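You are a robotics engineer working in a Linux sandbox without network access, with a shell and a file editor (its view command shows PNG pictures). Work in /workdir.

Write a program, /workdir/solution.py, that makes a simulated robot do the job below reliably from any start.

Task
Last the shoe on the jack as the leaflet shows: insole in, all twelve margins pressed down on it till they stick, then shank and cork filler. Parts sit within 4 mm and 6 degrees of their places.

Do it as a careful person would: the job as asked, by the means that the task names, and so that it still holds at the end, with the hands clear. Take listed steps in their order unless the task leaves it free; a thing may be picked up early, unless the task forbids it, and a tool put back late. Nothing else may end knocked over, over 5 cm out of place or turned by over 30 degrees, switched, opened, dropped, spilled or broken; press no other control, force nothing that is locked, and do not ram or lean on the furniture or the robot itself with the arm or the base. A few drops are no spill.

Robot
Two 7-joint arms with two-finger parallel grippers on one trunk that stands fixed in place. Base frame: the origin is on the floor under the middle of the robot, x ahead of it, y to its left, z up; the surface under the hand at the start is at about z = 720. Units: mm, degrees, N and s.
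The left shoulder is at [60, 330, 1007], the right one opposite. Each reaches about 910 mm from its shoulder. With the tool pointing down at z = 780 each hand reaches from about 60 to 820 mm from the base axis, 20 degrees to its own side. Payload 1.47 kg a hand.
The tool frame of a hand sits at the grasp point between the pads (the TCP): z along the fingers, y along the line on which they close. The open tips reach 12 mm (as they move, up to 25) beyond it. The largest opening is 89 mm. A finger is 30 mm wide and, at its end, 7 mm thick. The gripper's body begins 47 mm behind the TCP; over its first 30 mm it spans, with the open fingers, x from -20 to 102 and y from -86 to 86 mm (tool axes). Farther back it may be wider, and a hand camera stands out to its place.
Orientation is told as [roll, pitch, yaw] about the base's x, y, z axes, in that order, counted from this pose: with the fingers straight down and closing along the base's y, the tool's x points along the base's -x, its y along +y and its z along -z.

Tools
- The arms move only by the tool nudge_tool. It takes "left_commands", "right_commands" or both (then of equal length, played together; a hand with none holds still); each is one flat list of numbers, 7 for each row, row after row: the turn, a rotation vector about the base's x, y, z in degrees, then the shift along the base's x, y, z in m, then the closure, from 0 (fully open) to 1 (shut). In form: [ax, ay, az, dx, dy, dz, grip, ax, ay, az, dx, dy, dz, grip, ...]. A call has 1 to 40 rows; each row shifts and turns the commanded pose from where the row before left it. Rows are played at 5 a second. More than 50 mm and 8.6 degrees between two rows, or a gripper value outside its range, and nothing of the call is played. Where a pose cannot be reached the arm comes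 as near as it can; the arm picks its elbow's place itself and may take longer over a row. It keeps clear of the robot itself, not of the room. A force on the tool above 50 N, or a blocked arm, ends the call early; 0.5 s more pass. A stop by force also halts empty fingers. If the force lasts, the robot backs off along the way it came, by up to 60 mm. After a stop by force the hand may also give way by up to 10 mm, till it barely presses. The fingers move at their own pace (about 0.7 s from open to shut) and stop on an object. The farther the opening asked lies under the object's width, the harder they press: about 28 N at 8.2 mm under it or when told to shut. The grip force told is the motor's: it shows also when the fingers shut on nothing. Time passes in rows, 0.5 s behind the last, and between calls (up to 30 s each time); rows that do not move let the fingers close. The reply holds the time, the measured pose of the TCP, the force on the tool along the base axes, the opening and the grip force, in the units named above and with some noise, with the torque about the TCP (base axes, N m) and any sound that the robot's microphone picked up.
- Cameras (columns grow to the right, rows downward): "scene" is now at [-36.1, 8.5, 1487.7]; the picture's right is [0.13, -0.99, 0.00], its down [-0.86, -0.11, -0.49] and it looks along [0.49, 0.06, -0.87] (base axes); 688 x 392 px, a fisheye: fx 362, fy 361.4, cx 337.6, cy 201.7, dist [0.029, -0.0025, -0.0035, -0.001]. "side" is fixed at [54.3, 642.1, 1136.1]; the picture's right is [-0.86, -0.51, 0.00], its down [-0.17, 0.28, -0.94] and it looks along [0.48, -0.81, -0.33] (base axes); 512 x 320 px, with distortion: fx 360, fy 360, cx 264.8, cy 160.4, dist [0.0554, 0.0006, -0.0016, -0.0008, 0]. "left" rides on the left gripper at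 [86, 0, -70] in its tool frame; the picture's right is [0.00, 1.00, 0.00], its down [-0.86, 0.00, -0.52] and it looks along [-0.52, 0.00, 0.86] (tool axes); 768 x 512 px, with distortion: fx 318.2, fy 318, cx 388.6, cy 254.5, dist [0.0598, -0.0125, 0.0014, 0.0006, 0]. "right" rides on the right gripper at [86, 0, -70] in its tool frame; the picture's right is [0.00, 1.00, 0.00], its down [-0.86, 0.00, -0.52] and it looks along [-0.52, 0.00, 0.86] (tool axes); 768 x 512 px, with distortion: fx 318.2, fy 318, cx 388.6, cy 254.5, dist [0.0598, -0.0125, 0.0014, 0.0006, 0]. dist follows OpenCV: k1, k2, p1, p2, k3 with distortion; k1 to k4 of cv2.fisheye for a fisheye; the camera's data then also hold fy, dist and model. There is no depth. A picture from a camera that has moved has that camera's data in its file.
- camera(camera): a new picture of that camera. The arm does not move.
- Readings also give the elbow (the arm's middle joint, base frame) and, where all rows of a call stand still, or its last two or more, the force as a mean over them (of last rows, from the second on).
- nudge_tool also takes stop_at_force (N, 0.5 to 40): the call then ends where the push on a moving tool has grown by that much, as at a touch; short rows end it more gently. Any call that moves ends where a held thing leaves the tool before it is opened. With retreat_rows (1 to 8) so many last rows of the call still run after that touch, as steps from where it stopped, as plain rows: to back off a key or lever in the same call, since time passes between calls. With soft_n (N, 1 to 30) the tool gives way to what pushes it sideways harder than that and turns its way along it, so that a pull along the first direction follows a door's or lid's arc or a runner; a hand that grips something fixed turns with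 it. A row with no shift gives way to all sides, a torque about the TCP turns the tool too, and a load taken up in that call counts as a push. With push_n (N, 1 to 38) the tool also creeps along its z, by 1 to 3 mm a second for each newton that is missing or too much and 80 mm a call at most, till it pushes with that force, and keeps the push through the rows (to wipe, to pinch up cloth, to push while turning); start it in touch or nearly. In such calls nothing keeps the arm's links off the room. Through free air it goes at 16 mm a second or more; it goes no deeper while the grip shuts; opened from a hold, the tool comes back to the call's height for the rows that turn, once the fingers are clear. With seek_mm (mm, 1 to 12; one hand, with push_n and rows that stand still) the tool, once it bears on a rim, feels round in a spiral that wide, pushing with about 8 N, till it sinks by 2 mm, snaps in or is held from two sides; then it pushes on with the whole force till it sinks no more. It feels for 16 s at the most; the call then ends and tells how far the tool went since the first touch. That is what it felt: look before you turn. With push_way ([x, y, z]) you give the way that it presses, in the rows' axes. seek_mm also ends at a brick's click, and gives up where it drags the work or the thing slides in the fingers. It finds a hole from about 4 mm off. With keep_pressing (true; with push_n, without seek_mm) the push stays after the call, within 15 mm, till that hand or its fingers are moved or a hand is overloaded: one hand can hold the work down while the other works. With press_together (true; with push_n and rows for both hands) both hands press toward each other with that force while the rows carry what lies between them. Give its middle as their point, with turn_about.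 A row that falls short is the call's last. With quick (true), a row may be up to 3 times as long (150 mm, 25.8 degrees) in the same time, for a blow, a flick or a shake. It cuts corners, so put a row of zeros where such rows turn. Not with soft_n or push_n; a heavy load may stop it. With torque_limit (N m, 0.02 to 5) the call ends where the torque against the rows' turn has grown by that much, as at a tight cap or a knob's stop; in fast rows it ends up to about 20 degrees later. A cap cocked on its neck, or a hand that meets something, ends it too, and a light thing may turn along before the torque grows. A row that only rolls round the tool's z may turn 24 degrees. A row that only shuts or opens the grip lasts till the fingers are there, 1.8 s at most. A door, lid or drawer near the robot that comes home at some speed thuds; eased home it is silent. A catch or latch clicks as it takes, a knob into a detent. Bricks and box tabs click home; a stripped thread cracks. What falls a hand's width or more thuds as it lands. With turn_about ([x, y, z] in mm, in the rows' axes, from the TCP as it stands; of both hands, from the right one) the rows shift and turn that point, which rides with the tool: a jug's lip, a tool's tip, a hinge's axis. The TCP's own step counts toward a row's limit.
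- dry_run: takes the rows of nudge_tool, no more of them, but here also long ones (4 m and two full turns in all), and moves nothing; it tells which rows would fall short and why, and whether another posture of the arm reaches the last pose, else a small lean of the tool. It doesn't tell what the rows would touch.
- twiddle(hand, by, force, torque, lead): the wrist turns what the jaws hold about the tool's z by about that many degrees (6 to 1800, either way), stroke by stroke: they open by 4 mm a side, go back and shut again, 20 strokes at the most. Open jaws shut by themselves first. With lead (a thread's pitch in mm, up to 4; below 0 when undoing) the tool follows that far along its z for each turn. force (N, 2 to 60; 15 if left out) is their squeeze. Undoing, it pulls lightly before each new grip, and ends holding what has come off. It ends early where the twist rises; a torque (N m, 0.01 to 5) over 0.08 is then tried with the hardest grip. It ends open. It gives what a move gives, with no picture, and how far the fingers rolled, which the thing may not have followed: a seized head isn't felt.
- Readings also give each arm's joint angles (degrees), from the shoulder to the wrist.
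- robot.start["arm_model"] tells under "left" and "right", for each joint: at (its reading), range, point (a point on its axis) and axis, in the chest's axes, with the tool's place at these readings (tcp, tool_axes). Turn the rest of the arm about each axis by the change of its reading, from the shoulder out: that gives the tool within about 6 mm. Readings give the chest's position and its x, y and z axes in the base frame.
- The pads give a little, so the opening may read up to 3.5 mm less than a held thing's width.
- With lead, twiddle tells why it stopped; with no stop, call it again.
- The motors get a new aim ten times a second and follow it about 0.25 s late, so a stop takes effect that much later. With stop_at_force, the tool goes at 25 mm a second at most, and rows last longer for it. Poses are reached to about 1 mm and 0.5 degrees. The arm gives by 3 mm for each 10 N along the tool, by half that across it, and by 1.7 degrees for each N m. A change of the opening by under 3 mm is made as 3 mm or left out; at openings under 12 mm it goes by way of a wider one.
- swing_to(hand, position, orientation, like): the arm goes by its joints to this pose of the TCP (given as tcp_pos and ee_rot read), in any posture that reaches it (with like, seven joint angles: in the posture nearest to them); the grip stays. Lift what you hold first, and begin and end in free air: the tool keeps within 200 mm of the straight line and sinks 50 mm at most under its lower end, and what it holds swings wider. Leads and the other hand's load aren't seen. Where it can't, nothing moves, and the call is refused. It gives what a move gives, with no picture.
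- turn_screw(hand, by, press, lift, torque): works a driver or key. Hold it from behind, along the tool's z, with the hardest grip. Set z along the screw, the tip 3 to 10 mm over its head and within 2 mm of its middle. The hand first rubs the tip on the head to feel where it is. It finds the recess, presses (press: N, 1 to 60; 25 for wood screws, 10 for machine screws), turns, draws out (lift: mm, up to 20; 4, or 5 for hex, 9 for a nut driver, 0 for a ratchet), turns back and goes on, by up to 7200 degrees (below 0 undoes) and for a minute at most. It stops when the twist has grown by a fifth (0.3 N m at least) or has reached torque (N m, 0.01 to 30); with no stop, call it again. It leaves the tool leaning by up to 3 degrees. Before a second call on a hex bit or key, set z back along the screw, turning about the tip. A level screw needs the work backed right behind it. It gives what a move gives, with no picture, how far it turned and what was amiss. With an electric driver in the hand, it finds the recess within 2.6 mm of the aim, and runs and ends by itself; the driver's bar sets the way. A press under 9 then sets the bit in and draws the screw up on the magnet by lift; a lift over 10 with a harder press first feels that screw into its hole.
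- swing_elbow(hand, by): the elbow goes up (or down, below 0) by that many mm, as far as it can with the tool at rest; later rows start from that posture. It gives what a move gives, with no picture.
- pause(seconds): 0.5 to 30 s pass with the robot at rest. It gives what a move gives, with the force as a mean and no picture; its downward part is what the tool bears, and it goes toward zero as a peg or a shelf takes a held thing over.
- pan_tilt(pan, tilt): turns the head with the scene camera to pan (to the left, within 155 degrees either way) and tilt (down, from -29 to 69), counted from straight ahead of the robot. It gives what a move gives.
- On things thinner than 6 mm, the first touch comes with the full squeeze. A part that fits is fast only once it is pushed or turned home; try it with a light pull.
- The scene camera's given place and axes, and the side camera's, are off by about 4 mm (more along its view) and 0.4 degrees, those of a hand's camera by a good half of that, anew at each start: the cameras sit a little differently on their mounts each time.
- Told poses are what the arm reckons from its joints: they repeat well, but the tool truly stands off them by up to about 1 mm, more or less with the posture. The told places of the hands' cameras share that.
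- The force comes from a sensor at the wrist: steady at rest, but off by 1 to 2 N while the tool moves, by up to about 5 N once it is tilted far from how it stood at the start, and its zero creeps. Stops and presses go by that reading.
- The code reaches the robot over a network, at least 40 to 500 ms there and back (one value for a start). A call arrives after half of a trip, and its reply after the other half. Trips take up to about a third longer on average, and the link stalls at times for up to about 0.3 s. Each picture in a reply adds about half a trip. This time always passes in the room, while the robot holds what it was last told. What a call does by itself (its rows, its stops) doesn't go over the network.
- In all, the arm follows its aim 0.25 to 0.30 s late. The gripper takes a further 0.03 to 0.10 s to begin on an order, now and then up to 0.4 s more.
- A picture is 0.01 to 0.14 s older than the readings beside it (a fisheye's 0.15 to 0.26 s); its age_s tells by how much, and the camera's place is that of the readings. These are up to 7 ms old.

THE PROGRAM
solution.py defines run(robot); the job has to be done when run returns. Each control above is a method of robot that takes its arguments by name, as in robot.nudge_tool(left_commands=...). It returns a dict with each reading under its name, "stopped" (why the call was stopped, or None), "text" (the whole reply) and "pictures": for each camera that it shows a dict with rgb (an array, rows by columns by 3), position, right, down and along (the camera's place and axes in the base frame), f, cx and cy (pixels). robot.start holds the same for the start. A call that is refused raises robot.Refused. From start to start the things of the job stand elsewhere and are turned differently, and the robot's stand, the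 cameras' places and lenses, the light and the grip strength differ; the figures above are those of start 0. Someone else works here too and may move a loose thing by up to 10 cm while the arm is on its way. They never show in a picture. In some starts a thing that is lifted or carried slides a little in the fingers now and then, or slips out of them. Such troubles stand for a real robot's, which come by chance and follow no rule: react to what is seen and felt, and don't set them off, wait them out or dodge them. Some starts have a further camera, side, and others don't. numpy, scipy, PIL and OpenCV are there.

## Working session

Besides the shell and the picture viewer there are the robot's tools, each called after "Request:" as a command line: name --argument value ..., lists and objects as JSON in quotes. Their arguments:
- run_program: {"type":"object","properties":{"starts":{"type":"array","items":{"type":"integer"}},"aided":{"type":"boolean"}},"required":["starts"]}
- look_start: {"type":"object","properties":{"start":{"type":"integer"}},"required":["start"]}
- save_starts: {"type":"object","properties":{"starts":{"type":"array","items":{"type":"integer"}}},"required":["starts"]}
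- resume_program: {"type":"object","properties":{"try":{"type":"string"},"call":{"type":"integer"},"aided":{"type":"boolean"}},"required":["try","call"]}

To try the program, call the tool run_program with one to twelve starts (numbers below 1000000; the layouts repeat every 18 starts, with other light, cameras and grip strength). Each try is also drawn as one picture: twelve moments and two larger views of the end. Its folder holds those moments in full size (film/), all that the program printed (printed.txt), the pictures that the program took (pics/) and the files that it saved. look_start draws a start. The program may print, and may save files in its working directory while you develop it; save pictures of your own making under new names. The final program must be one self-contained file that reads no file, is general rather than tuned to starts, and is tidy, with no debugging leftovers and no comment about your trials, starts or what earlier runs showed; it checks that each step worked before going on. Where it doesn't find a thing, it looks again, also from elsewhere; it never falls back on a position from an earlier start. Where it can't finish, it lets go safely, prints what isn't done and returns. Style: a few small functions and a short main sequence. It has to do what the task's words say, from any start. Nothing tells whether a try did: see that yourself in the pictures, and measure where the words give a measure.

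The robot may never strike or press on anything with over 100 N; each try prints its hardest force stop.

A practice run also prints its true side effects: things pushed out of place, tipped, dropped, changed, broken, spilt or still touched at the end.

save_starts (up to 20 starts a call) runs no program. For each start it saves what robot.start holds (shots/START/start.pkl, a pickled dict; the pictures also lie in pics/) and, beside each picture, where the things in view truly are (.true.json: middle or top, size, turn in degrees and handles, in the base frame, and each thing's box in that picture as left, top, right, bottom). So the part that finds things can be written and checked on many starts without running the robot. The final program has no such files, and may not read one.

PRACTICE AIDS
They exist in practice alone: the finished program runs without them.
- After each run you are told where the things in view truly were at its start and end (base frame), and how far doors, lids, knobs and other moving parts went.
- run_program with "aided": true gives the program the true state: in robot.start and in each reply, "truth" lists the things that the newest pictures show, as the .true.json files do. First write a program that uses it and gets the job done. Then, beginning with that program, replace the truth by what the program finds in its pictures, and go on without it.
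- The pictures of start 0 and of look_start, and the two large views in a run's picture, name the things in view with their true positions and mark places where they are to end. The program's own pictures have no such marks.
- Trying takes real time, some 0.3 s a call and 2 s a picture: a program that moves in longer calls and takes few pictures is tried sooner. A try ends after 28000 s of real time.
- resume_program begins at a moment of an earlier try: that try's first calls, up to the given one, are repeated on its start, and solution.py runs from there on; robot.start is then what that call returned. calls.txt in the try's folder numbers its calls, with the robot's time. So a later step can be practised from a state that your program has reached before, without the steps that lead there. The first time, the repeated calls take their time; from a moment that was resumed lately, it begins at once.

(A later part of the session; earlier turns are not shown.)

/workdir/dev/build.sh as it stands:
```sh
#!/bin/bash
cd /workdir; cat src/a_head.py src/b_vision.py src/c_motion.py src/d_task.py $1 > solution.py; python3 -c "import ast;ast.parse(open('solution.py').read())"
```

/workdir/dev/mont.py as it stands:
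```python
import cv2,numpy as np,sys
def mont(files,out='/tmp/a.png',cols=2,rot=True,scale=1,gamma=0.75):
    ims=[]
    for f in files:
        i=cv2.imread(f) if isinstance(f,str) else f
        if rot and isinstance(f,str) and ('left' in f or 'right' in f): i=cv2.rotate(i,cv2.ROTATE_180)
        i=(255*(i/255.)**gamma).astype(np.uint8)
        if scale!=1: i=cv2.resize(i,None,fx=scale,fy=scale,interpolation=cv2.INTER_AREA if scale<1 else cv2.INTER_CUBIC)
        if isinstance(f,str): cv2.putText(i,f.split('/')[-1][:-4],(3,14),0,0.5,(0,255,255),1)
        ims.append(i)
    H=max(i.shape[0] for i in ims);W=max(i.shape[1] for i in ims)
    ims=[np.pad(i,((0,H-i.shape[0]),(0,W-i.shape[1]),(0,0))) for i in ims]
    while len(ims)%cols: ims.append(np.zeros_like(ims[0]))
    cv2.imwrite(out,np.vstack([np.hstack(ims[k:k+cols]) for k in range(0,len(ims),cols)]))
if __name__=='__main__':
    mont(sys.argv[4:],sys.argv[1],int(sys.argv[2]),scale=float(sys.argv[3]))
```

Request:
run_program --starts '[130025,130026,130027,130028,130029,130030]'

```text
start 130025: the program ran to its end; ended at 431 s after 247 calls; force stops 0; side effects: none; picture: runs/075_start130025/film.png
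truly, at the start (base frame, mm): riveted insole board middle [348.0, 202.0, 754.0], turned -26.0 degrees; wooden shank middle [333.0, -71.0, 752.0], turned -31.0 degrees; cork filler middle [459.0, -147.0, 752.0], turned -31.0 degrees; jack shoe inner ball margin middle [462.0, 72.0, 849.0], turned to 102.0 degrees (shut 0.0, open 102.0); jack shoe outer ball margin middle [464.0, -24.0, 848.0], turned to 102.0 degrees (shut 0.0, open 102.0); jack shoe outer waist margin middle [393.0, -15.0, 847.0], turned to 102.0 degrees (shut 0.0, open 102.0); jack shoe inner waist margin middle [393.0, 58.0, 848.0], turned to 102.0 degrees (shut 0.0, open 102.0); jack shoe inner quarter margin middle [329.0, 59.0, 847.0], turned to 102.0 degrees (shut 0.0, open 102.0); jack shoe outer quarter margin middle [328.0, -11.0, 846.0], turned to 102.0 degrees (shut 0.0, open 102.0); jack shoe inner toe margin middle [525.0, 64.0, 847.0], turned to 102.0 degrees (shut 0.0, open 102.0); jack shoe outer toe margin middle [525.0, -8.0, 847.0], turned to 102.0 degrees (shut 0.0, open 102.0); jack shoe inner heel corner margin middle [284.0, 56.0, 847.0], turned to 102.0 degrees (shut 0.0, open 102.0); jack shoe outer heel corner margin middle [284.0, -5.0, 847.0], turned to 102.0 degrees (shut 0.0, open 102.0); filler rest middle [402.0, -112.0, 735.0], turned -31.0 degrees; jack shoe toe tip margin middle [558.0, 28.0, 846.0], turned to 102.0 degrees (shut 0.0, open 102.0); jack shoe heel back margin middle [266.0, 25.0, 847.0], turned to 102.0 degrees (shut 0.0, open 102.0)
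truly, at the end (base frame, mm): riveted insole board middle [413.0, 26.0, 838.0], turned 0.0 degrees; wooden shank middle [376.0, 23.0, 839.0], turned 0.0 degrees; cork filler middle [485.0, 25.0, 839.0], turned 0.0 degrees; insole rest middle [348.0, 203.0, 735.0], turned -26.0 degrees; jack shoe inner quarter margin middle [328.0, 46.0, 839.0], turned to 0.5 degrees (shut 0.0, open 102.0); jack shoe inner heel corner margin middle [291.0, 43.0, 839.0], turned to 0.5 degrees (shut 0.0, open 102.0); jack shoe inner waist margin middle [394.0, 43.0, 839.0], turned to 0.5 degrees (shut 0.0, open 102.0); jack shoe inner ball margin middle [465.0, 57.0, 839.0], turned to 0.5 degrees (shut 0.0, open 102.0); jack shoe heel back margin middle [280.0, 25.0, 839.0], turned to 0.5 degrees (shut 0.0, open 102.0); filler rest middle [403.0, -120.0, 735.0], turned -31.0 degrees; jack shoe outer heel corner margin middle [291.0, 7.0, 839.0], turned to 0.5 degrees (shut 0.0, open 102.0); jack shoe outer quarter margin middle [329.0, 2.0, 839.0], turned to 0.5 degrees (shut 0.0, open 102.0); jack shoe inner toe margin middle [520.0, 52.0, 839.0], turned to 0.5 degrees (shut 0.0, open 102.0); jack shoe outer waist margin middle [394.0, -2.0, 839.0], turned to 0.5 degrees (shut 0.0, open 102.0); jack shoe outer ball margin middle [464.0, -9.0, 839.0], turned to 0.5 degrees (shut 0.0, open 102.0); lasted black shoe middle [515.0, 640.0, 786.0], turned -90.0 degrees
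truly, parts that move: jack shoe inner ball margin turns from 0 (shut) to 102 (open) degrees: 102 at the start, -0 to 102 on the way, 0.5 at the end; jack shoe outer ball margin turns from 0 (shut) to 102 (open) degrees: 102 at the start, -0 to 102 on the way, 0.5 at the end; jack shoe outer waist margin turns from 0 (shut) to 102 (open) degrees: 102 at the start, -0 to 111.2 on the way, 0.5 at the end; jack shoe inner waist margin turns from 0 (shut) to 102 (open) degrees: 102 at the start, -0 to 114.2 on the way, 0.5 at the end; jack shoe inner quarter margin turns from 0 (shut) to 102 (open) degrees: 102 at the start, -0 to 102 on the way, 0.5 at the end; jack shoe outer quarter margin turns from 0 (shut) to 102 (open) degrees: 102 at the start, -0 to 102 on the way, 0.5 at the end; jack shoe inner toe margin turns from 0 (shut) to 102 (open) degrees: 102 at the start, -0 to 102 on the way, 0.5 at the end; jack shoe outer toe margin turns from 0 (shut) to 102 (open) degrees: 102 at the start, -0 to 102 on the way, 0.5 at the end
[] j4 77.0 j7 175.4

start 130026: the program ran to its end; ended at 491 s after 294 calls; force stops 0; side effects: none; picture: runs/075_start130026/film.png
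truly, at the start (base frame, mm): riveted insole board middle [586.0, 17.0, 754.0], turned -38.0 degrees; wooden shank middle [361.0, -118.0, 752.0], turned -22.0 degrees; cork filler middle [497.0, -174.0, 752.0], turned -22.0 degrees; jack shoe outer ball margin middle [559.0, -168.0, 848.0], turned to 102.0 degrees (shut 0.0, open 102.0); jack shoe inner heel corner margin middle [488.0, 15.0, 847.0], turned to 102.0 degrees (shut 0.0, open 102.0); jack shoe inner quarter margin middle [522.0, -14.0, 847.0], turned to 102.0 degrees (shut 0.0, open 102.0); jack shoe heel back margin middle [453.0, 6.0, 847.0], turned to 102.0 degrees (shut 0.0, open 102.0); jack shoe outer waist margin middle [515.0, -111.0, 847.0], turned to 102.0 degrees (shut 0.0, open 102.0); jack shoe outer toe margin middle [613.0, -201.0, 847.0], turned to 102.0 degrees (shut 0.0, open 102.0); jack shoe outer heel corner margin middle [445.0, -28.0, 847.0], turned to 102.0 degrees (shut 0.0, open 102.0); jack shoe inner waist margin middle [566.0, -61.0, 848.0], turned to 102.0 degrees (shut 0.0, open 102.0); jack shoe outer quarter margin middle [472.0, -63.0, 846.0], turned to 102.0 degrees (shut 0.0, open 102.0); jack shoe toe tip margin middle [662.0, -198.0, 846.0], turned to 102.0 degrees (shut 0.0, open 102.0); jack shoe inner ball margin middle [625.0, -99.0, 849.0], turned to 102.0 degrees (shut 0.0, open 102.0); jack shoe inner toe margin middle [664.0, -149.0, 847.0], turned to 102.0 degrees (shut 0.0, open 102.0); filler rest middle [435.0, -149.0, 735.0], turned -22.0 degrees
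truly, at the end (base frame, mm): riveted insole board middle [558.0, -98.0, 838.0], turned -45.0 degrees; wooden shank middle [529.0, -73.0, 839.0], turned -45.0 degrees; cork filler middle [608.0, -148.0, 839.0], turned -45.0 degrees; jack shoe outer ball margin middle [569.0, -158.0, 839.0], turned to 0.5 degrees (shut 0.0, open 102.0); jack shoe outer waist margin middle [525.0, -103.0, 839.0], turned to 0.5 degrees (shut 0.0, open 102.0); filler rest middle [429.0, -157.0, 735.0], turned -23.0 degrees; jack shoe outer toe margin middle [617.0, -189.0, 839.0], turned to 0.6 degrees (shut 0.0, open 102.0); jack shoe outer quarter margin middle [481.0, -55.0, 839.0], turned to 0.5 degrees (shut 0.0, open 102.0); jack shoe outer heel corner margin middle [458.0, -24.0, 839.0], turned to 0.6 degrees (shut 0.0, open 102.0); jack shoe inner waist margin middle [557.0, -72.0, 839.0], turned to 0.5 degrees (shut 0.0, open 102.0); jack shoe toe tip margin middle [653.0, -189.0, 839.0], turned to 0.5 degrees (shut 0.0, open 102.0); jack shoe heel back margin middle [463.0, -4.0, 839.0], turned to 0.5 degrees (shut 0.0, open 102.0); jack shoe inner ball margin middle [617.0, -112.0, 839.0], turned to 0.5 degrees (shut 0.0, open 102.0); jack shoe inner quarter margin middle [512.0, -22.0, 839.0], turned to 0.5 degrees (shut 0.0, open 102.0); jack shoe inner toe margin middle [652.0, -155.0, 839.0], turned to 0.5 degrees (shut 0.0, open 102.0); jack shoe inner heel corner margin middle [483.0, 2.0, 839.0], turned to 0.5 degrees (shut 0.0, open 102.0)
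truly, parts that move: jack shoe outer ball margin turns from 0 (shut) to 102 (open) degrees: 102 at the start, -0 to 102 on the way, 0.5 at the end; jack shoe inner heel corner margin turns from 0 (shut) to 102 (open) degrees: 102 at the start, -0 to 102.6 on the way, 0.5 at the end; jack shoe inner quarter margin turns from 0 (shut) to 102 (open) degrees: 102 at the start, -0 to 102 on the way, 0.5 at the end; jack shoe heel back margin turns from 0 (shut) to 102 (open) degrees: 102 at the start, -0 to 102 on the way, 0.5 at the end; jack shoe outer waist margin turns from 0 (shut) to 102 (open) degrees: 102 at the start, -0 to 102 on the way, 0.5 at the end; jack shoe outer toe margin turns from 0 (shut) to 102 (open) degrees: 102 at the start, -0 to 102 on the way, 0.6 at the end; jack shoe outer heel corner margin turns from 0 (shut) to 102 (open) degrees: 102 at the start, -0 to 104.2 on the way, 0.6 at the end; jack shoe inner waist margin turns from 0 (shut) to 102 (open) degrees: 102 at the start, 0 to 102 on the way, 0.5 at the end
[] j4 48.7 j7 175.3

start 130027: the program ran to its end; ended at 391 s after 245 calls; force stops 0; side effects: none; picture: runs/075_start130027/film.png
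truly, at the start (base frame, mm): riveted insole board middle [372.0, 64.0, 754.0], turned -3.0 degrees; wooden shank middle [262.0, -201.0, 752.0], turned -6.0 degrees; cork filler middle [408.0, -217.0, 752.0], turned -6.0 degrees; jack shoe inner ball margin middle [462.0, 22.0, 849.0], turned to 102.0 degrees (shut 0.0, open 102.0); jack shoe inner toe margin middle [525.0, 14.0, 847.0], turned to 102.0 degrees (shut 0.0, open 102.0); jack shoe inner waist margin middle [393.0, 7.0, 848.0], turned to 102.0 degrees (shut 0.0, open 102.0); jack shoe outer ball margin middle [464.0, -74.0, 848.0], turned to 102.0 degrees (shut 0.0, open 102.0); jack shoe outer toe margin middle [525.0, -59.0, 847.0], turned to 102.0 degrees (shut 0.0, open 102.0); jack shoe toe tip margin middle [558.0, -22.0, 846.0], turned to 102.0 degrees (shut 0.0, open 102.0); jack shoe outer waist margin middle [393.0, -65.0, 847.0], turned to 102.0 degrees (shut 0.0, open 102.0); jack shoe inner quarter margin middle [329.0, 9.0, 847.0], turned to 102.0 degrees (shut 0.0, open 102.0); jack shoe outer quarter margin middle [328.0, -61.0, 846.0], turned to 102.0 degrees (shut 0.0, open 102.0); jack shoe inner heel corner margin middle [284.0, 6.0, 847.0], turned to 102.0 degrees (shut 0.0, open 102.0); jack shoe outer heel corner margin middle [284.0, -55.0, 847.0], turned to 102.0 degrees (shut 0.0, open 102.0); jack shoe heel back margin middle [266.0, -25.0, 847.0], turned to 102.0 degrees (shut 0.0, open 102.0); insole rest middle [372.0, 64.0, 735.0], turned -3.0 degrees
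truly, at the end (base frame, mm): riveted insole board middle [414.0, -25.0, 838.0], turned 0.0 degrees; wooden shank middle [377.0, -27.0, 839.0], turned -1.0 degrees; cork filler middle [485.0, -26.0, 839.0], turned -1.0 degrees; filler rest middle [342.0, -210.0, 735.0], turned -6.0 degrees; jack shoe outer quarter margin middle [329.0, -49.0, 839.0], turned to 0.5 degrees (shut 0.0, open 102.0); jack shoe outer waist margin middle [394.0, -52.0, 839.0], turned to 0.5 degrees (shut 0.0, open 102.0); jack shoe outer heel corner margin middle [291.0, -43.0, 839.0], turned to 0.5 degrees (shut 0.0, open 102.0); jack shoe outer ball margin middle [464.0, -60.0, 839.0], turned to 0.5 degrees (shut 0.0, open 102.0); jack shoe heel back margin middle [280.0, -25.0, 839.0], turned to 0.5 degrees (shut 0.0, open 102.0); lasted black shoe middle [515.0, 590.0, 786.0], turned -90.0 degrees; jack shoe inner heel corner margin middle [291.0, -7.0, 839.0], turned to 0.5 degrees (shut 0.0, open 102.0); jack shoe inner quarter margin middle [328.0, -4.0, 839.0], turned to 0.5 degrees (shut 0.0, open 102.0); jack shoe inner waist margin middle [394.0, -7.0, 839.0], turned to 0.5 degrees (shut 0.0, open 102.0); jack shoe outer toe margin middle [520.0, -47.0, 839.0], turned to 0.5 degrees (shut 0.0, open 102.0); jack shoe inner ball margin middle [465.0, 7.0, 839.0], turned to 0.5 degrees (shut 0.0, open 102.0); soling cradle middle [515.0, 590.0, 754.0], turned -90.0 degrees
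truly, parts that move: jack shoe inner ball margin turns from 0 (shut) to 102 (open) degrees: 102 at the start, -0 to 102 on the way, 0.5 at the end; jack shoe inner toe margin turns from 0 (shut) to 102 (open) degrees: 102 at the start, -0 to 102 on the way, 0.5 at the end; jack shoe inner waist margin turns from 0 (shut) to 102 (open) degrees: 102 at the start, -0 to 102 on the way, 0.5 at the end; jack shoe outer ball margin turns from 0 (shut) to 102 (open) degrees: 102 at the start, -0 to 102 on the way, 0.5 at the end; jack shoe outer toe margin turns from 0 (shut) to 102 (open) degrees: 102 at the start, -0 to 102 on the way, 0.5 at the end; jack shoe toe tip margin turns from 0 (shut) to 102 (open) degrees: 102 at the start, -0 to 102.1 on the way, 0.5 at the end; jack shoe outer waist margin turns from 0 (shut) to 102 (open) degrees: 102 at the start, -0 to 102 on the way, 0.5 at the end; jack shoe inner quarter margin turns from 0 (shut) to 102 (open) degrees: 102 at the start, -0 to 102 on the way, 0.5 at the end
[] j4 85.7 j7 175.4

start 130028: the program ran to its end; ended at 424 s after 233 calls; force stops 0; side effects: none; picture: runs/075_start130028/film.png
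truly, at the start (base frame, mm): riveted insole board middle [457.0, 43.0, 754.0], turned -7.0 degrees; wooden shank middle [365.0, -178.0, 752.0], turned -26.0 degrees; cork filler middle [497.0, -244.0, 752.0], turned -26.0 degrees; jack shoe inner quarter margin middle [379.0, -41.0, 847.0], turned to 102.0 degrees (shut 0.0, open 102.0); jack shoe inner heel corner margin middle [334.0, -44.0, 847.0], turned to 102.0 degrees (shut 0.0, open 102.0); jack shoe inner waist margin middle [443.0, -43.0, 848.0], turned to 102.0 degrees (shut 0.0, open 102.0); jack shoe outer ball margin middle [514.0, -124.0, 848.0], turned to 102.0 degrees (shut 0.0, open 102.0); jack shoe inner ball margin middle [512.0, -28.0, 849.0], turned to 102.0 degrees (shut 0.0, open 102.0); jack shoe heel back margin middle [316.0, -75.0, 847.0], turned to 102.0 degrees (shut 0.0, open 102.0); jack shoe outer waist margin middle [443.0, -115.0, 847.0], turned to 102.0 degrees (shut 0.0, open 102.0); jack shoe outer heel corner margin middle [334.0, -105.0, 847.0], turned to 102.0 degrees (shut 0.0, open 102.0); jack shoe outer quarter margin middle [378.0, -111.0, 846.0], turned to 102.0 degrees (shut 0.0, open 102.0); jack shoe outer toe margin middle [575.0, -109.0, 847.0], turned to 102.0 degrees (shut 0.0, open 102.0); filler rest middle [437.0, -214.0, 735.0], turned -26.0 degrees; jack shoe inner toe margin middle [575.0, -36.0, 847.0], turned to 102.0 degrees (shut 0.0, open 102.0); jack shoe toe tip margin middle [608.0, -72.0, 846.0], turned to 102.0 degrees (shut 0.0, open 102.0)
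truly, at the end (base frame, mm): riveted insole board middle [463.0, -75.0, 838.0], turned -1.0 degrees; wooden shank middle [426.0, -77.0, 839.0], turned -1.0 degrees; cork filler middle [535.0, -76.0, 839.0], turned 1.0 degrees; jack shoe outer quarter margin middle [379.0, -99.0, 839.0], turned to 0.5 degrees (shut 0.0, open 102.0); jack shoe outer heel corner margin middle [341.0, -93.0, 839.0], turned to 0.5 degrees (shut 0.0, open 102.0); jack shoe outer waist margin middle [444.0, -102.0, 839.0], turned to 0.5 degrees (shut 0.0, open 102.0); jack shoe heel back margin middle [330.0, -75.0, 839.0], turned to 0.5 degrees (shut 0.0, open 102.0); jack shoe inner heel corner margin middle [341.0, -57.0, 839.0], turned to 0.5 degrees (shut 0.0, open 102.0); filler rest middle [437.0, -214.0, 735.0], turned -27.0 degrees; jack shoe inner quarter margin middle [378.0, -54.0, 839.0], turned to 0.5 degrees (shut 0.0, open 102.0); jack shoe outer ball margin middle [514.0, -110.0, 839.0], turned to 0.5 degrees (shut 0.0, open 102.0); jack shoe inner waist margin middle [444.0, -57.0, 839.0], turned to 0.5 degrees (shut 0.0, open 102.0); lasted black shoe middle [565.0, 540.0, 786.0], turned -90.0 degrees; jack shoe outer toe margin middle [570.0, -97.0, 839.0], turned to 0.5 degrees (shut 0.0, open 102.0); jack shoe inner ball margin middle [515.0, -43.0, 839.0], turned to 0.5 degrees (shut 0.0, open 102.0); soling cradle middle [565.0, 540.0, 754.0], turned -90.0 degrees
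truly, parts that move: jack shoe inner quarter margin turns from 0 (shut) to 102 (open) degrees: 102 at the start, -0 to 102 on the way, 0.5 at the end; jack shoe inner heel corner margin turns from 0 (shut) to 102 (open) degrees: 102 at the start, -0 to 102 on the way, 0.5 at the end; jack shoe inner waist margin turns from 0 (shut) to 102 (open) degrees: 102 at the start, -0 to 111.8 on the way, 0.5 at the end; jack shoe outer ball margin turns from 0 (shut) to 102 (open) degrees: 102 at the start, -0 to 102 on the way, 0.5 at the end; jack shoe inner ball margin turns from 0 (shut) to 102 (open) degrees: 102 at the start, -0 to 102 on the way, 0.5 at the end; jack shoe heel back margin turns from 0 (shut) to 102 (open) degrees: 102 at the start, -0 to 102 on the way, 0.5 at the end; jack shoe outer waist margin turns from 0 (shut) to 102 (open) degrees: 102 at the start, -0 to 115 on the way, 0.5 at the end; jack shoe outer heel corner margin turns from 0 (shut) to 102 (open) degrees: 102 at the start, -0 to 102 on the way, 0.5 at the end
[] j4 78.3 j7 175.3

start 130029: the program ran to its end; ended at 397 s after 242 calls; force stops 0; side effects: none; picture: runs/075_start130029/film.png
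truly, at the start (base frame, mm): riveted insole board middle [417.0, 132.0, 754.0], turned 7.0 degrees; wooden shank middle [397.0, -172.0, 752.0], turned -16.0 degrees; cork filler middle [538.0, -214.0, 752.0], turned -16.0 degrees; jack shoe inner quarter margin middle [379.0, -41.0, 847.0], turned to 102.0 degrees (shut 0.0, open 102.0); jack shoe inner heel corner margin middle [334.0, -44.0, 847.0], turned to 102.0 degrees (shut 0.0, open 102.0); jack shoe inner waist margin middle [443.0, -42.0, 848.0], turned to 102.0 degrees (shut 0.0, open 102.0); jack shoe inner ball margin middle [512.0, -28.0, 849.0], turned to 102.0 degrees (shut 0.0, open 102.0); jack shoe heel back margin middle [316.0, -75.0, 847.0], turned to 102.0 degrees (shut 0.0, open 102.0); jack shoe outer heel corner margin middle [334.0, -105.0, 847.0], turned to 102.0 degrees (shut 0.0, open 102.0); jack shoe outer ball margin middle [514.0, -124.0, 848.0], turned to 102.0 degrees (shut 0.0, open 102.0); jack shoe outer quarter margin middle [379.0, -111.0, 846.0], turned to 102.0 degrees (shut 0.0, open 102.0); jack shoe outer waist margin middle [443.0, -115.0, 847.0], turned to 102.0 degrees (shut 0.0, open 102.0); jack shoe inner toe margin middle [575.0, -36.0, 847.0], turned to 102.0 degrees (shut 0.0, open 102.0); jack shoe outer toe margin middle [575.0, -108.0, 847.0], turned to 102.0 degrees (shut 0.0, open 102.0); insole rest middle [417.0, 132.0, 735.0], turned 7.0 degrees; filler rest middle [474.0, -194.0, 735.0], turned -16.0 degrees
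truly, at the end (base frame, mm): riveted insole board middle [461.0, -75.0, 838.0], turned -1.0 degrees; wooden shank middle [424.0, -78.0, 839.0], turned -1.0 degrees; cork filler middle [536.0, -75.0, 839.0], turned 0.0 degrees; jack shoe outer quarter margin middle [379.0, -98.0, 839.0], turned to 0.5 degrees (shut 0.0, open 102.0); jack shoe outer heel corner margin middle [341.0, -93.0, 839.0], turned to 0.6 degrees (shut 0.0, open 102.0); jack shoe outer waist margin middle [444.0, -102.0, 839.0], turned to 0.5 degrees (shut 0.0, open 102.0); jack shoe heel back margin middle [330.0, -75.0, 839.0], turned to 0.5 degrees (shut 0.0, open 102.0); jack shoe inner heel corner margin middle [341.0, -57.0, 839.0], turned to 0.5 degrees (shut 0.0, open 102.0); jack shoe inner quarter margin middle [378.0, -54.0, 839.0], turned to 0.5 degrees (shut 0.0, open 102.0); jack shoe outer ball margin middle [514.0, -109.0, 839.0], turned to 0.5 degrees (shut 0.0, open 102.0); jack shoe inner waist margin middle [444.0, -57.0, 839.0], turned to 0.5 degrees (shut 0.0, open 102.0); filler rest middle [474.0, -194.0, 735.0], turned -16.0 degrees; insole rest middle [417.0, 132.0, 735.0], turned 7.0 degrees; lasted black shoe middle [565.0, 540.0, 786.0], turned -90.0 degrees; jack shoe outer toe margin middle [570.0, -97.0, 839.0], turned to 0.5 degrees (shut 0.0, open 102.0); jack shoe inner ball margin middle [515.0, -43.0, 839.0], turned to 0.5 degrees (shut 0.0, open 102.0)
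truly, parts that move: jack shoe inner quarter margin turns from 0 (shut) to 102 (open) degrees: 102 at the start, -0 to 102 on the way, 0.5 at the end; jack shoe inner heel corner margin turns from 0 (shut) to 102 (open) degrees: 102 at the start, -0 to 102 on the way, 0.5 at the end; jack shoe inner waist margin turns from 0 (shut) to 102 (open) degrees: 102 at the start, -0 to 106.9 on the way, 0.5 at the end; jack shoe inner ball margin turns from 0 (shut) to 102 (open) degrees: 102 at the start, -0 to 102 on the way, 0.5 at the end; jack shoe heel back margin turns from 0 (shut) to 102 (open) degrees: 102 at the start, -0 to 102 on the way, 0.5 at the end; jack shoe outer heel corner margin turns from 0 (shut) to 102 (open) degrees: 102 at the start, -0 to 102 on the way, 0.6 at the end; jack shoe outer ball margin turns from 0 (shut) to 102 (open) degrees: 102 at the start, -0 to 102 on the way, 0.5 at the end; jack shoe outer quarter margin turns from 0 (shut) to 102 (open) degrees: 102 at the start, -0 to 102 on the way, 0.5 at the end
[] j4 78.4 j7 175.3

start 130030: the program ran to its end; ended at 463 s after 251 calls; force stops 0; side effects: none; picture: runs/075_start130030/film.png
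truly, at the start (base frame, mm): riveted insole board middle [516.0, 160.0, 754.0], turned 16.0 degrees; wooden shank middle [429.0, -146.0, 752.0], turned -24.0 degrees; cork filler middle [563.0, -206.0, 752.0], turned -24.0 degrees; jack shoe inner quarter margin middle [429.0, 9.0, 847.0], turned to 102.0 degrees (shut 0.0, open 102.0); jack shoe outer quarter margin middle [428.0, -61.0, 846.0], turned to 102.0 degrees (shut 0.0, open 102.0); jack shoe outer heel corner margin middle [384.0, -55.0, 847.0], turned to 102.0 degrees (shut 0.0, open 102.0); jack shoe inner waist margin middle [493.0, 8.0, 848.0], turned to 102.0 degrees (shut 0.0, open 102.0); jack shoe inner heel corner margin middle [384.0, 6.0, 847.0], turned to 102.0 degrees (shut 0.0, open 102.0); jack shoe outer waist margin middle [493.0, -65.0, 847.0], turned to 102.0 degrees (shut 0.0, open 102.0); jack shoe inner ball margin middle [562.0, 22.0, 849.0], turned to 102.0 degrees (shut 0.0, open 102.0); jack shoe heel back margin middle [366.0, -25.0, 847.0], turned to 102.0 degrees (shut 0.0, open 102.0); jack shoe outer ball margin middle [564.0, -74.0, 848.0], turned to 102.0 degrees (shut 0.0, open 102.0); jack shoe inner toe margin middle [625.0, 14.0, 847.0], turned to 102.0 degrees (shut 0.0, open 102.0); filler rest middle [502.0, -179.0, 735.0], turned -24.0 degrees; insole rest middle [516.0, 161.0, 735.0], turned 16.0 degrees; jack shoe outer toe margin middle [625.0, -58.0, 847.0], turned to 102.0 degrees (shut 0.0, open 102.0)
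truly, at the end (base frame, mm): riveted insole board middle [513.0, -25.0, 838.0], turned 0.0 degrees; wooden shank middle [475.0, -27.0, 839.0], turned -1.0 degrees; cork filler middle [584.0, -26.0, 839.0], turned -1.0 degrees; jack shoe outer heel corner margin middle [391.0, -43.0, 839.0], turned to 0.5 degrees (shut 0.0, open 102.0); jack shoe outer quarter margin middle [429.0, -48.0, 839.0], turned to 0.5 degrees (shut 0.0, open 102.0); jack shoe heel back margin middle [380.0, -25.0, 839.0], turned to 0.5 degrees (shut 0.0, open 102.0); jack shoe outer waist margin middle [494.0, -52.0, 839.0], turned to 0.5 degrees (shut 0.0, open 102.0); filler rest middle [502.0, -179.0, 735.0], turned -24.0 degrees; jack shoe inner heel corner margin middle [391.0, -7.0, 839.0], turned to 0.5 degrees (shut 0.0, open 102.0); jack shoe inner quarter margin middle [428.0, -4.0, 839.0], turned to 0.5 degrees (shut 0.0, open 102.0); insole rest middle [516.0, 161.0, 735.0], turned 16.0 degrees; jack shoe outer ball margin middle [564.0, -59.0, 839.0], turned to 0.5 degrees (shut 0.0, open 102.0); jack shoe inner waist margin middle [494.0, -7.0, 839.0], turned to 0.5 degrees (shut 0.0, open 102.0)
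truly, parts that move: jack shoe inner quarter margin turns from 0 (shut) to 102 (open) degrees: 102 at the start, -0 to 102 on the way, 0.5 at the end; jack shoe outer quarter margin turns from 0 (shut) to 102 (open) degrees: 102 at the start, -0 to 102 on the way, 0.5 at the end; jack shoe outer heel corner margin turns from 0 (shut) to 102 (open) degrees: 102 at the start, -0 to 102 on the way, 0.5 at the end; jack shoe inner waist margin turns from 0 (shut) to 102 (open) degrees: 102 at the start, -0 to 108.2 on the way, 0.5 at the end; jack shoe inner heel corner margin turns from 0 (shut) to 102 (open) degrees: 102 at the start, -0 to 102 on the way, 0.5 at the end; jack shoe outer waist margin turns from 0 (shut) to 102 (open) degrees: 102 at the start, -0 to 104.9 on the way, 0.5 at the end; jack shoe inner ball margin turns from 0 (shut) to 102 (open) degrees: 102 at the start, -0 to 102 on the way, 0.5 at the end; jack shoe heel back margin turns from 0 (shut) to 102 (open) degrees: 102 at the start, -0 to 102 on the way, 0.5 at the end
[] j4 45.2 j7 175.4
```

```bash
cd /workdir && for d in runs/075_*; do echo == $d; awk '/DROP skew/{f=1} /recognise cork/{f=0} f' $d/log.txt | grep -E 'DROP|STRAIGHT|refit shank|settle|rub|took|recognise' | cut -c1-130; grep END $d/log.txt; done
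```

```text
== runs/075_start130025
178 DROP skew [ 3.4  2.4  0.  -0. ]
181 refit shank [-0.3  0.5 -0.3 -0.1 -0.1  0.3]
183 refit shank [-0.6 -0.   1.7  0.1  0.9  0.3]
192 rub [374.8  22.6 866.4   0.3   0.    0. ] 4 None
195 refit shank [  4.5   3.8  -0.5  -0.7  -3.2 -11.4]
201 rub [379.3  26.4 865.9   0.3   0.    0. ] 2.5 [-4.8 -4.1 -0.   0.7  0.   0. ]
204 refit shank [ 0.2  0.2 -0.6  0.1  0.6 -0.4]
204 settle shank True
== runs/075_start130026
202 DROP skew [-7.1  0.5  0.   0. ]
205 refit shank [ 0.1  0.3 -0.2  0.  -0.2  0.2]
207 refit shank [-0.5 -0.1  0.5  0.1  0.6  0.5]
216 rub [529.7 -73.6 866.4 -45.4   0.    0. ] 4 None
219 refit shank [ -7.    3.2  -2.4  -0.   -1.6 -10. ]
219 refit shank [ 1.5  0.5 -2.5 -1.9 -1.8 -9.9]
225 rub [527.1 -66.3 863.9 -45.4   0.    0. ] 2.5 [ 2.7 -7.7 -0.   0.1  0.  -0. ]
228 refit shank [ 0.2 -4.8 -2.2  0.2  0.4  4.5]
234 rub [526.4 -77.  864.2 -45.4   0.    0. ] 2.5 [ 3.3  3.5 -0.  -0.2  0.  -0. ]
237 refit shank [ 1.3 -0.  -4.   0.5  0.7 -0.7]
237 settle shank True
== runs/075_start130027
176 DROP skew [-3.8  0.9  0.  -1.1]
179 refit shank [ 0.4 -0.3 -0.6 -0.  -0.4  0.6]
181 refit shank [ 0.   0.2  1.  -0.1  0.3 -0. ]
190 rub [376.8 -27.3 866.4  -1.1   0.    0. ] 4 None
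193 refit shank [-3.7  0.9  5.3 -1.  -0.2  0.3]
199 rub [373.1 -26.4 871.7  -1.1   0.    0. ] 2.5 [ 4.1 -1.  -0.   1.  -0.   0. ]
202 refit shank [-0.3  0.3  0.8 -0.7  0.  -0.1]
202 settle shank True
== runs/075_start130028
164 DROP skew [3.8 0.6 0.  1. ]
167 refit shank [ 0.8 -0.  -1.6 -0.2 -0.9  1.1]
169 refit shank [ 0.5  0.6  0.6  0.1  0.4 -0.6]
178 rub [425.7 -76.6 866.4   0.    0.    0. ] 4 None
181 refit shank [ 4.3 -0.1  3.7  1.1 -0.1 -0.5]
187 rub [430.  -76.8 870.1   0.    0.    0. ] 2.5 [-4.7  0.2 -0.  -1.1  0.   0. ]
190 refit shank [-0.1  0.1 -0.5  0.3  0.5 -0.4]
190 settle shank True
== runs/075_start130029
164 DROP skew [-4.1 -1.8  0.  -0.9]
167 refit shank [-0.6 -0.1 -0.4  0.   0.1  0.3]
169 refit shank [-0.1 -0.2  0.2  0.   0.3  0.3]
178 rub [423.3 -77.  866.4  -1.4   0.    0. ] 4 None
181 refit shank [-3.4 -0.2  3.6 -0.7  0.1 -0.2]
187 rub [419.9 -77.2 870.   -1.4   0.    0. ] 2.5 [ 3.8  0.2 -0.   0.7  0.   0. ]
190 refit shank [ 0.5 -0.7 -1.  -0.7  0.3 -0.7]
190 settle shank True
== runs/075_start130030
164 DROP skew [-4.3 -0.1  0.  -1.3]
167 refit shank [-0.5  0.2  0.4 -0.  -0.   0.4]
169 refit shank [ 0.  -0.6 -0.2 -0.   0.3  0.3]
178 rub [475.9 -27.6 866.4  -1.5   0.    0. ] 4 None
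181 refit shank [ -3.5   3.9   0.8  -0.6  -1.9 -21.7]
187 rub [472.5 -23.6 867.2  -1.5   0.    0. ] 2.5 [ 3.7 -4.3 -0.   0.6  0.   0. ]
190 refit shank [ -1.4   3.7  -1.5  -0.2  -4.9 -18. ]
196 rub [474.6 -23.8 864.9  -1.5   0.    0. ] 2.5 [ 2.1 -6.1 -0.   0.2  0.   0. ]
199 refit shank [ 1.9 -1.8 -0.8 -0.1 -0.4 -0.9]
205 rub [477.8 -29.4 865.6  -1.5   0.    0. ] 2.5 [-2.   1.9 -0.   0.1  0.   0. ]
208 refit shank [-0.5  0.2 -1.  -0.1  0.1 -0.2]
208 settle shank True
```

```bash
cd /workdir && bash dev/build.sh && awk 'length>108' solution.py | head; python3 -m pyflakes solution.py 2>&1 | head; rm -rf src_v14; cp -r src src_v14; cp solution.py /tmp/final_v14.py; grep -n "print(" solution.py; cat dev/end.py
```

```text
python3.13: No module named pyflakes
1077:        print(f'Not done: {", ".join(steps)} ({reason})')
import glob,sys,cv2
sys.path.insert(0,'dev')
from mont import mont
ims=[]
for d in sorted(glob.glob(f'runs/{sys.argv[1]}_*')):
    P=sorted(f for f in glob.glob(d+'/pics/*.png') if 'left' in f[-10:] or 'right' in f[-10:])
    im=cv2.rotate(cv2.imread(P[-1]),cv2.ROTATE_180)[130:512,200:568].copy();cv2.putText(im,d[5:],(3,14),0,.5,(0,255,255));ims.append(im)
mont(ims,cols=3 if len(ims)<=6 else 4,scale=1)
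```

Request:
run_program --starts '[140004,140005,140006,140007,140008,140009,140010,140011,140012,140013,140014,140015]'

```text
start 140004: the program ran to its end; ended at 460 s after 251 calls; force stops 0; side effects: none; picture: runs/076_start140004/film.png
truly, at the start (base frame, mm): riveted insole board middle [416.0, 131.0, 754.0], turned -17.0 degrees; wooden shank middle [392.0, -185.0, 752.0], turned 19.0 degrees; cork filler middle [531.0, -137.0, 752.0], turned 19.0 degrees; jack shoe inner quarter margin middle [379.0, 9.0, 847.0], turned to 102.0 degrees (shut 0.0, open 102.0); jack shoe inner heel corner margin middle [334.0, 6.0, 847.0], turned to 102.0 degrees (shut 0.0, open 102.0); jack shoe inner waist margin middle [443.0, 8.0, 848.0], turned to 102.0 degrees (shut 0.0, open 102.0); jack shoe heel back margin middle [316.0, -25.0, 847.0], turned to 102.0 degrees (shut 0.0, open 102.0); jack shoe inner ball margin middle [512.0, 22.0, 849.0], turned to 102.0 degrees (shut 0.0, open 102.0); jack shoe outer heel corner margin middle [334.0, -55.0, 847.0], turned to 102.0 degrees (shut 0.0, open 102.0); jack shoe outer quarter margin middle [378.0, -61.0, 846.0], turned to 102.0 degrees (shut 0.0, open 102.0); jack shoe outer waist margin middle [443.0, -65.0, 847.0], turned to 102.0 degrees (shut 0.0, open 102.0); jack shoe inner toe margin middle [575.0, 14.0, 847.0], turned to 102.0 degrees (shut 0.0, open 102.0); jack shoe outer ball margin middle [514.0, -74.0, 848.0], turned to 102.0 degrees (shut 0.0, open 102.0); insole rest middle [416.0, 131.0, 735.0], turned -17.0 degrees; jack shoe outer toe margin middle [575.0, -58.0, 847.0], turned to 102.0 degrees (shut 0.0, open 102.0); jack shoe toe tip margin middle [608.0,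 -22.0, 846.0], turned to 102.0 degrees (shut 0.0, open 102.0)
truly, at the end (base frame, mm): riveted insole board middle [463.0, -25.0, 838.0], turned 0.0 degrees; wooden shank middle [426.0, -28.0, 839.0], turned -1.0 degrees; cork filler middle [535.0, -26.0, 839.0], turned 1.0 degrees; jack shoe outer quarter margin middle [379.0, -48.0, 839.0], turned to 0.5 degrees (shut 0.0, open 102.0); jack shoe outer heel corner margin middle [341.0, -43.0, 839.0], turned to 0.5 degrees (shut 0.0, open 102.0); jack shoe outer waist margin middle [444.0, -52.0, 839.0], turned to 0.5 degrees (shut 0.0, open 102.0); jack shoe heel back margin middle [330.0, -25.0, 839.0], turned to 0.5 degrees (shut 0.0, open 102.0); filler rest middle [466.0, -167.0, 735.0], turned 21.0 degrees; insole rest middle [416.0, 131.0, 735.0], turned -17.0 degrees; jack shoe inner heel corner margin middle [341.0, -7.0, 839.0], turned to 0.5 degrees (shut 0.0, open 102.0); jack shoe outer ball margin middle [514.0, -59.0, 839.0], turned to 0.5 degrees (shut 0.0, open 102.0); jack shoe inner quarter margin middle [378.0, -4.0, 839.0], turned to 0.5 degrees (shut 0.0, open 102.0); jack shoe inner waist margin middle [444.0, -7.0, 839.0], turned to 0.5 degrees (shut 0.0, open 102.0); lasted black shoe middle [565.0, 590.0, 786.0], turned -90.0 degrees; jack shoe outer toe margin middle [570.0, -47.0, 839.0], turned to 0.5 degrees (shut 0.0, open 102.0); jack shoe inner ball margin middle [515.0, 7.0, 839.0], turned to 0.5 degrees (shut 0.0, open 102.0)
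truly, parts that move: jack shoe inner quarter margin turns from 0 (shut) to 102 (open) degrees: 102 at the start, -0 to 102 on the way, 0.5 at the end; jack shoe inner heel corner margin turns from 0 (shut) to 102 (open) degrees: 102 at the start, -0 to 102 on the way, 0.5 at the end; jack shoe inner waist margin turns from 0 (shut) to 102 (open) degrees: 102 at the start, -0 to 112.3 on the way, 0.5 at the end; jack shoe heel back margin turns from 0 (shut) to 102 (open) degrees: 102 at the start, -0 to 102 on the way, 0.5 at the end; jack shoe inner ball margin turns from 0 (shut) to 102 (open) degrees: 102 at the start, -0 to 102 on the way, 0.5 at the end; jack shoe outer heel corner margin turns from 0 (shut) to 102 (open) degrees: 102 at the start, -0 to 102 on the way, 0.5 at the end; jack shoe outer quarter margin turns from 0 (shut) to 102 (open) degrees: 102 at the start, -0 to 102 on the way, 0.5 at the end; jack shoe outer waist margin turns from 0 (shut) to 102 (open) degrees: 102 at the start, -0 to 114.5 on the way, 0.5 at the end

start 140005: the program ran to its end; ended at 347 s after 223 calls; force stops 0; side effects: none; picture: runs/076_start140005/film.png
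truly, at the start (base frame, mm): riveted insole board middle [428.0, 123.0, 754.0], turned 16.0 degrees; wooden shank middle [321.0, -200.0, 752.0], turned 16.0 degrees; cork filler middle [463.0, -161.0, 752.0], turned 16.0 degrees; jack shoe outer waist margin middle [393.0, -65.0, 847.0], turned to 102.0 degrees (shut 0.0, open 102.0); jack shoe outer ball margin middle [464.0, -74.0, 848.0], turned to 102.0 degrees (shut 0.0, open 102.0); jack shoe inner waist margin middle [393.0, 8.0, 848.0], turned to 102.0 degrees (shut 0.0, open 102.0); jack shoe inner quarter margin middle [329.0, 9.0, 847.0], turned to 102.0 degrees (shut 0.0, open 102.0); jack shoe inner ball margin middle [462.0, 22.0, 849.0], turned to 102.0 degrees (shut 0.0, open 102.0); jack shoe outer quarter margin middle [328.0, -61.0, 846.0], turned to 102.0 degrees (shut 0.0, open 102.0); jack shoe inner heel corner margin middle [284.0, 6.0, 847.0], turned to 102.0 degrees (shut 0.0, open 102.0); jack shoe outer heel corner margin middle [284.0, -55.0, 847.0], turned to 102.0 degrees (shut 0.0, open 102.0); jack shoe outer toe margin middle [525.0, -58.0, 847.0], turned to 102.0 degrees (shut 0.0, open 102.0); jack shoe heel back margin middle [266.0, -25.0, 847.0], turned to 102.0 degrees (shut 0.0, open 102.0); jack shoe inner toe margin middle [525.0, 14.0, 847.0], turned to 102.0 degrees (shut 0.0, open 102.0); jack shoe toe tip margin middle [558.0, -22.0, 846.0], turned to 102.0 degrees (shut 0.0, open 102.0); filler rest middle [398.0, -178.0, 735.0], turned 16.0 degrees
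truly, at the end (base frame, mm): riveted insole board middle [413.0, -25.0, 838.0], turned -1.0 degrees; wooden shank middle [376.0, -26.0, 839.0], turned -1.0 degrees; cork filler middle [485.0, -27.0, 839.0], turned 0.0 degrees; jack shoe outer quarter margin middle [329.0, -48.0, 839.0], turned to 0.6 degrees (shut 0.0, open 102.0); filler rest middle [398.0, -178.0, 735.0], turned 16.0 degrees; jack shoe outer waist margin middle [394.0, -52.0, 839.0], turned to 0.5 degrees (shut 0.0, open 102.0); jack shoe outer heel corner margin middle [291.0, -43.0, 839.0], turned to 0.5 degrees (shut 0.0, open 102.0); jack shoe outer ball margin middle [464.0, -59.0, 839.0], turned to 0.5 degrees (shut 0.0, open 102.0); jack shoe heel back margin middle [280.0, -25.0, 839.0], turned to 0.5 degrees (shut 0.0, open 102.0); lasted black shoe middle [515.0, 590.0, 786.0], turned -90.0 degrees; jack shoe inner heel corner margin middle [291.0, -7.0, 839.0], turned to 0.5 degrees (shut 0.0, open 102.0); jack shoe inner quarter margin middle [328.0, -4.0, 839.0], turned to 0.5 degrees (shut 0.0, open 102.0); insole rest middle [428.0, 123.0, 735.0], turned 16.0 degrees; jack shoe inner waist margin middle [394.0, -7.0, 839.0], turned to 0.5 degrees (shut 0.0, open 102.0); jack shoe outer toe margin middle [520.0, -47.0, 839.0], turned to 0.5 degrees (shut 0.0, open 102.0); jack shoe inner ball margin middle [465.0, 7.0, 839.0], turned to 0.5 degrees (shut 0.0, open 102.0)
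truly, parts that move: jack shoe outer waist margin turns from 0 (shut) to 102 (open) degrees: 102 at the start, -0 to 104.5 on the way, 0.5 at the end; jack shoe outer ball margin turns from 0 (shut) to 102 (open) degrees: 102 at the start, -0 to 102 on the way, 0.5 at the end; jack shoe inner waist margin turns from 0 (shut) to 102 (open) degrees: 102 at the start, -0 to 106.4 on the way, 0.5 at the end; jack shoe inner quarter margin turns from 0 (shut) to 102 (open) degrees: 102 at the start, -0 to 102 on the way, 0.5 at the end; jack shoe inner ball margin turns from 0 (shut) to 102 (open) degrees: 102 at the start, -0 to 102 on the way, 0.5 at the end; jack shoe outer quarter margin turns from 0 (shut) to 102 (open) degrees: 102 at the start, -0 to 102 on the way, 0.6 at the end; jack shoe inner heel corner margin turns from 0 (shut) to 102 (open) degrees: 102 at the start, -0 to 102 on the way, 0.5 at the end; jack shoe outer heel corner margin turns from 0 (shut) to 102 (open) degrees: 102 at the start, -0 to 102 on the way, 0.5 at the end

start 140006: the program ran to its end; ended at 431 s after 237 calls; force stops 0; side effects: none; picture: runs/076_start140006/film.png
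truly, at the start (base frame, mm): riveted insole board middle [376.0, 118.0, 754.0], turned 16.0 degrees; wooden shank middle [309.0, -188.0, 752.0], turned 0.0 degrees; cork filler middle [456.0, -189.0, 752.0], turned 0.0 degrees; jack shoe inner ball margin middle [462.0, -28.0, 849.0], turned to 102.0 degrees (shut 0.0, open 102.0); jack shoe inner waist margin middle [393.0, -42.0, 848.0], turned to 102.0 degrees (shut 0.0, open 102.0); jack shoe inner toe margin middle [525.0, -36.0, 847.0], turned to 102.0 degrees (shut 0.0, open 102.0); jack shoe inner quarter margin middle [329.0, -41.0, 847.0], turned to 102.0 degrees (shut 0.0, open 102.0); jack shoe toe tip margin middle [558.0, -72.0, 846.0], turned to 102.0 degrees (shut 0.0, open 102.0); jack shoe inner heel corner margin middle [284.0, -44.0, 847.0], turned to 102.0 degrees (shut 0.0, open 102.0); jack shoe outer waist margin middle [393.0, -115.0, 847.0], turned to 102.0 degrees (shut 0.0, open 102.0); jack shoe outer toe margin middle [525.0, -108.0, 847.0], turned to 102.0 degrees (shut 0.0, open 102.0); jack shoe outer ball margin middle [464.0, -124.0, 848.0], turned to 102.0 degrees (shut 0.0, open 102.0); insole rest middle [375.0, 119.0, 735.0], turned 16.0 degrees; jack shoe outer quarter margin middle [329.0, -111.0, 846.0], turned to 102.0 degrees (shut 0.0, open 102.0); jack shoe heel back margin middle [266.0, -75.0, 847.0], turned to 102.0 degrees (shut 0.0, open 102.0); jack shoe outer heel corner margin middle [284.0, -105.0, 847.0], turned to 102.0 degrees (shut 0.0, open 102.0)
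truly, at the end (base frame, mm): riveted insole board middle [412.0, -75.0, 838.0], turned -1.0 degrees; wooden shank middle [375.0, -77.0, 839.0], turned -1.0 degrees; cork filler middle [485.0, -76.0, 839.0], turned 1.0 degrees; jack shoe outer quarter margin middle [329.0, -98.0, 839.0], turned to 0.5 degrees (shut 0.0, open 102.0); jack shoe outer waist margin middle [394.0, -102.0, 839.0], turned to 0.5 degrees (shut 0.0, open 102.0); jack shoe outer heel corner margin middle [291.0, -93.0, 839.0], turned to 0.5 degrees (shut 0.0, open 102.0); jack shoe outer ball margin middle [464.0, -109.0, 839.0], turned to 0.5 degrees (shut 0.0, open 102.0); jack shoe heel back margin middle [280.0, -75.0, 839.0], turned to 0.5 degrees (shut 0.0, open 102.0); filler rest middle [392.0, -200.0, 735.0], turned -3.0 degrees; jack shoe inner heel corner margin middle [291.0, -57.0, 839.0], turned to 0.5 degrees (shut 0.0, open 102.0); jack shoe inner quarter margin middle [328.0, -54.0, 839.0], turned to 0.5 degrees (shut 0.0, open 102.0); jack shoe inner waist margin middle [394.0, -57.0, 839.0], turned to 0.5 degrees (shut 0.0, open 102.0); lasted black shoe middle [515.0, 540.0, 786.0], turned -90.0 degrees; jack shoe outer toe margin middle [520.0, -97.0, 839.0], turned to 0.5 degrees (shut 0.0, open 102.0); jack shoe inner ball margin middle [465.0, -43.0, 839.0], turned to 0.5 degrees (shut 0.0, open 102.0); insole rest middle [376.0, 118.0, 735.0], turned 16.0 degrees
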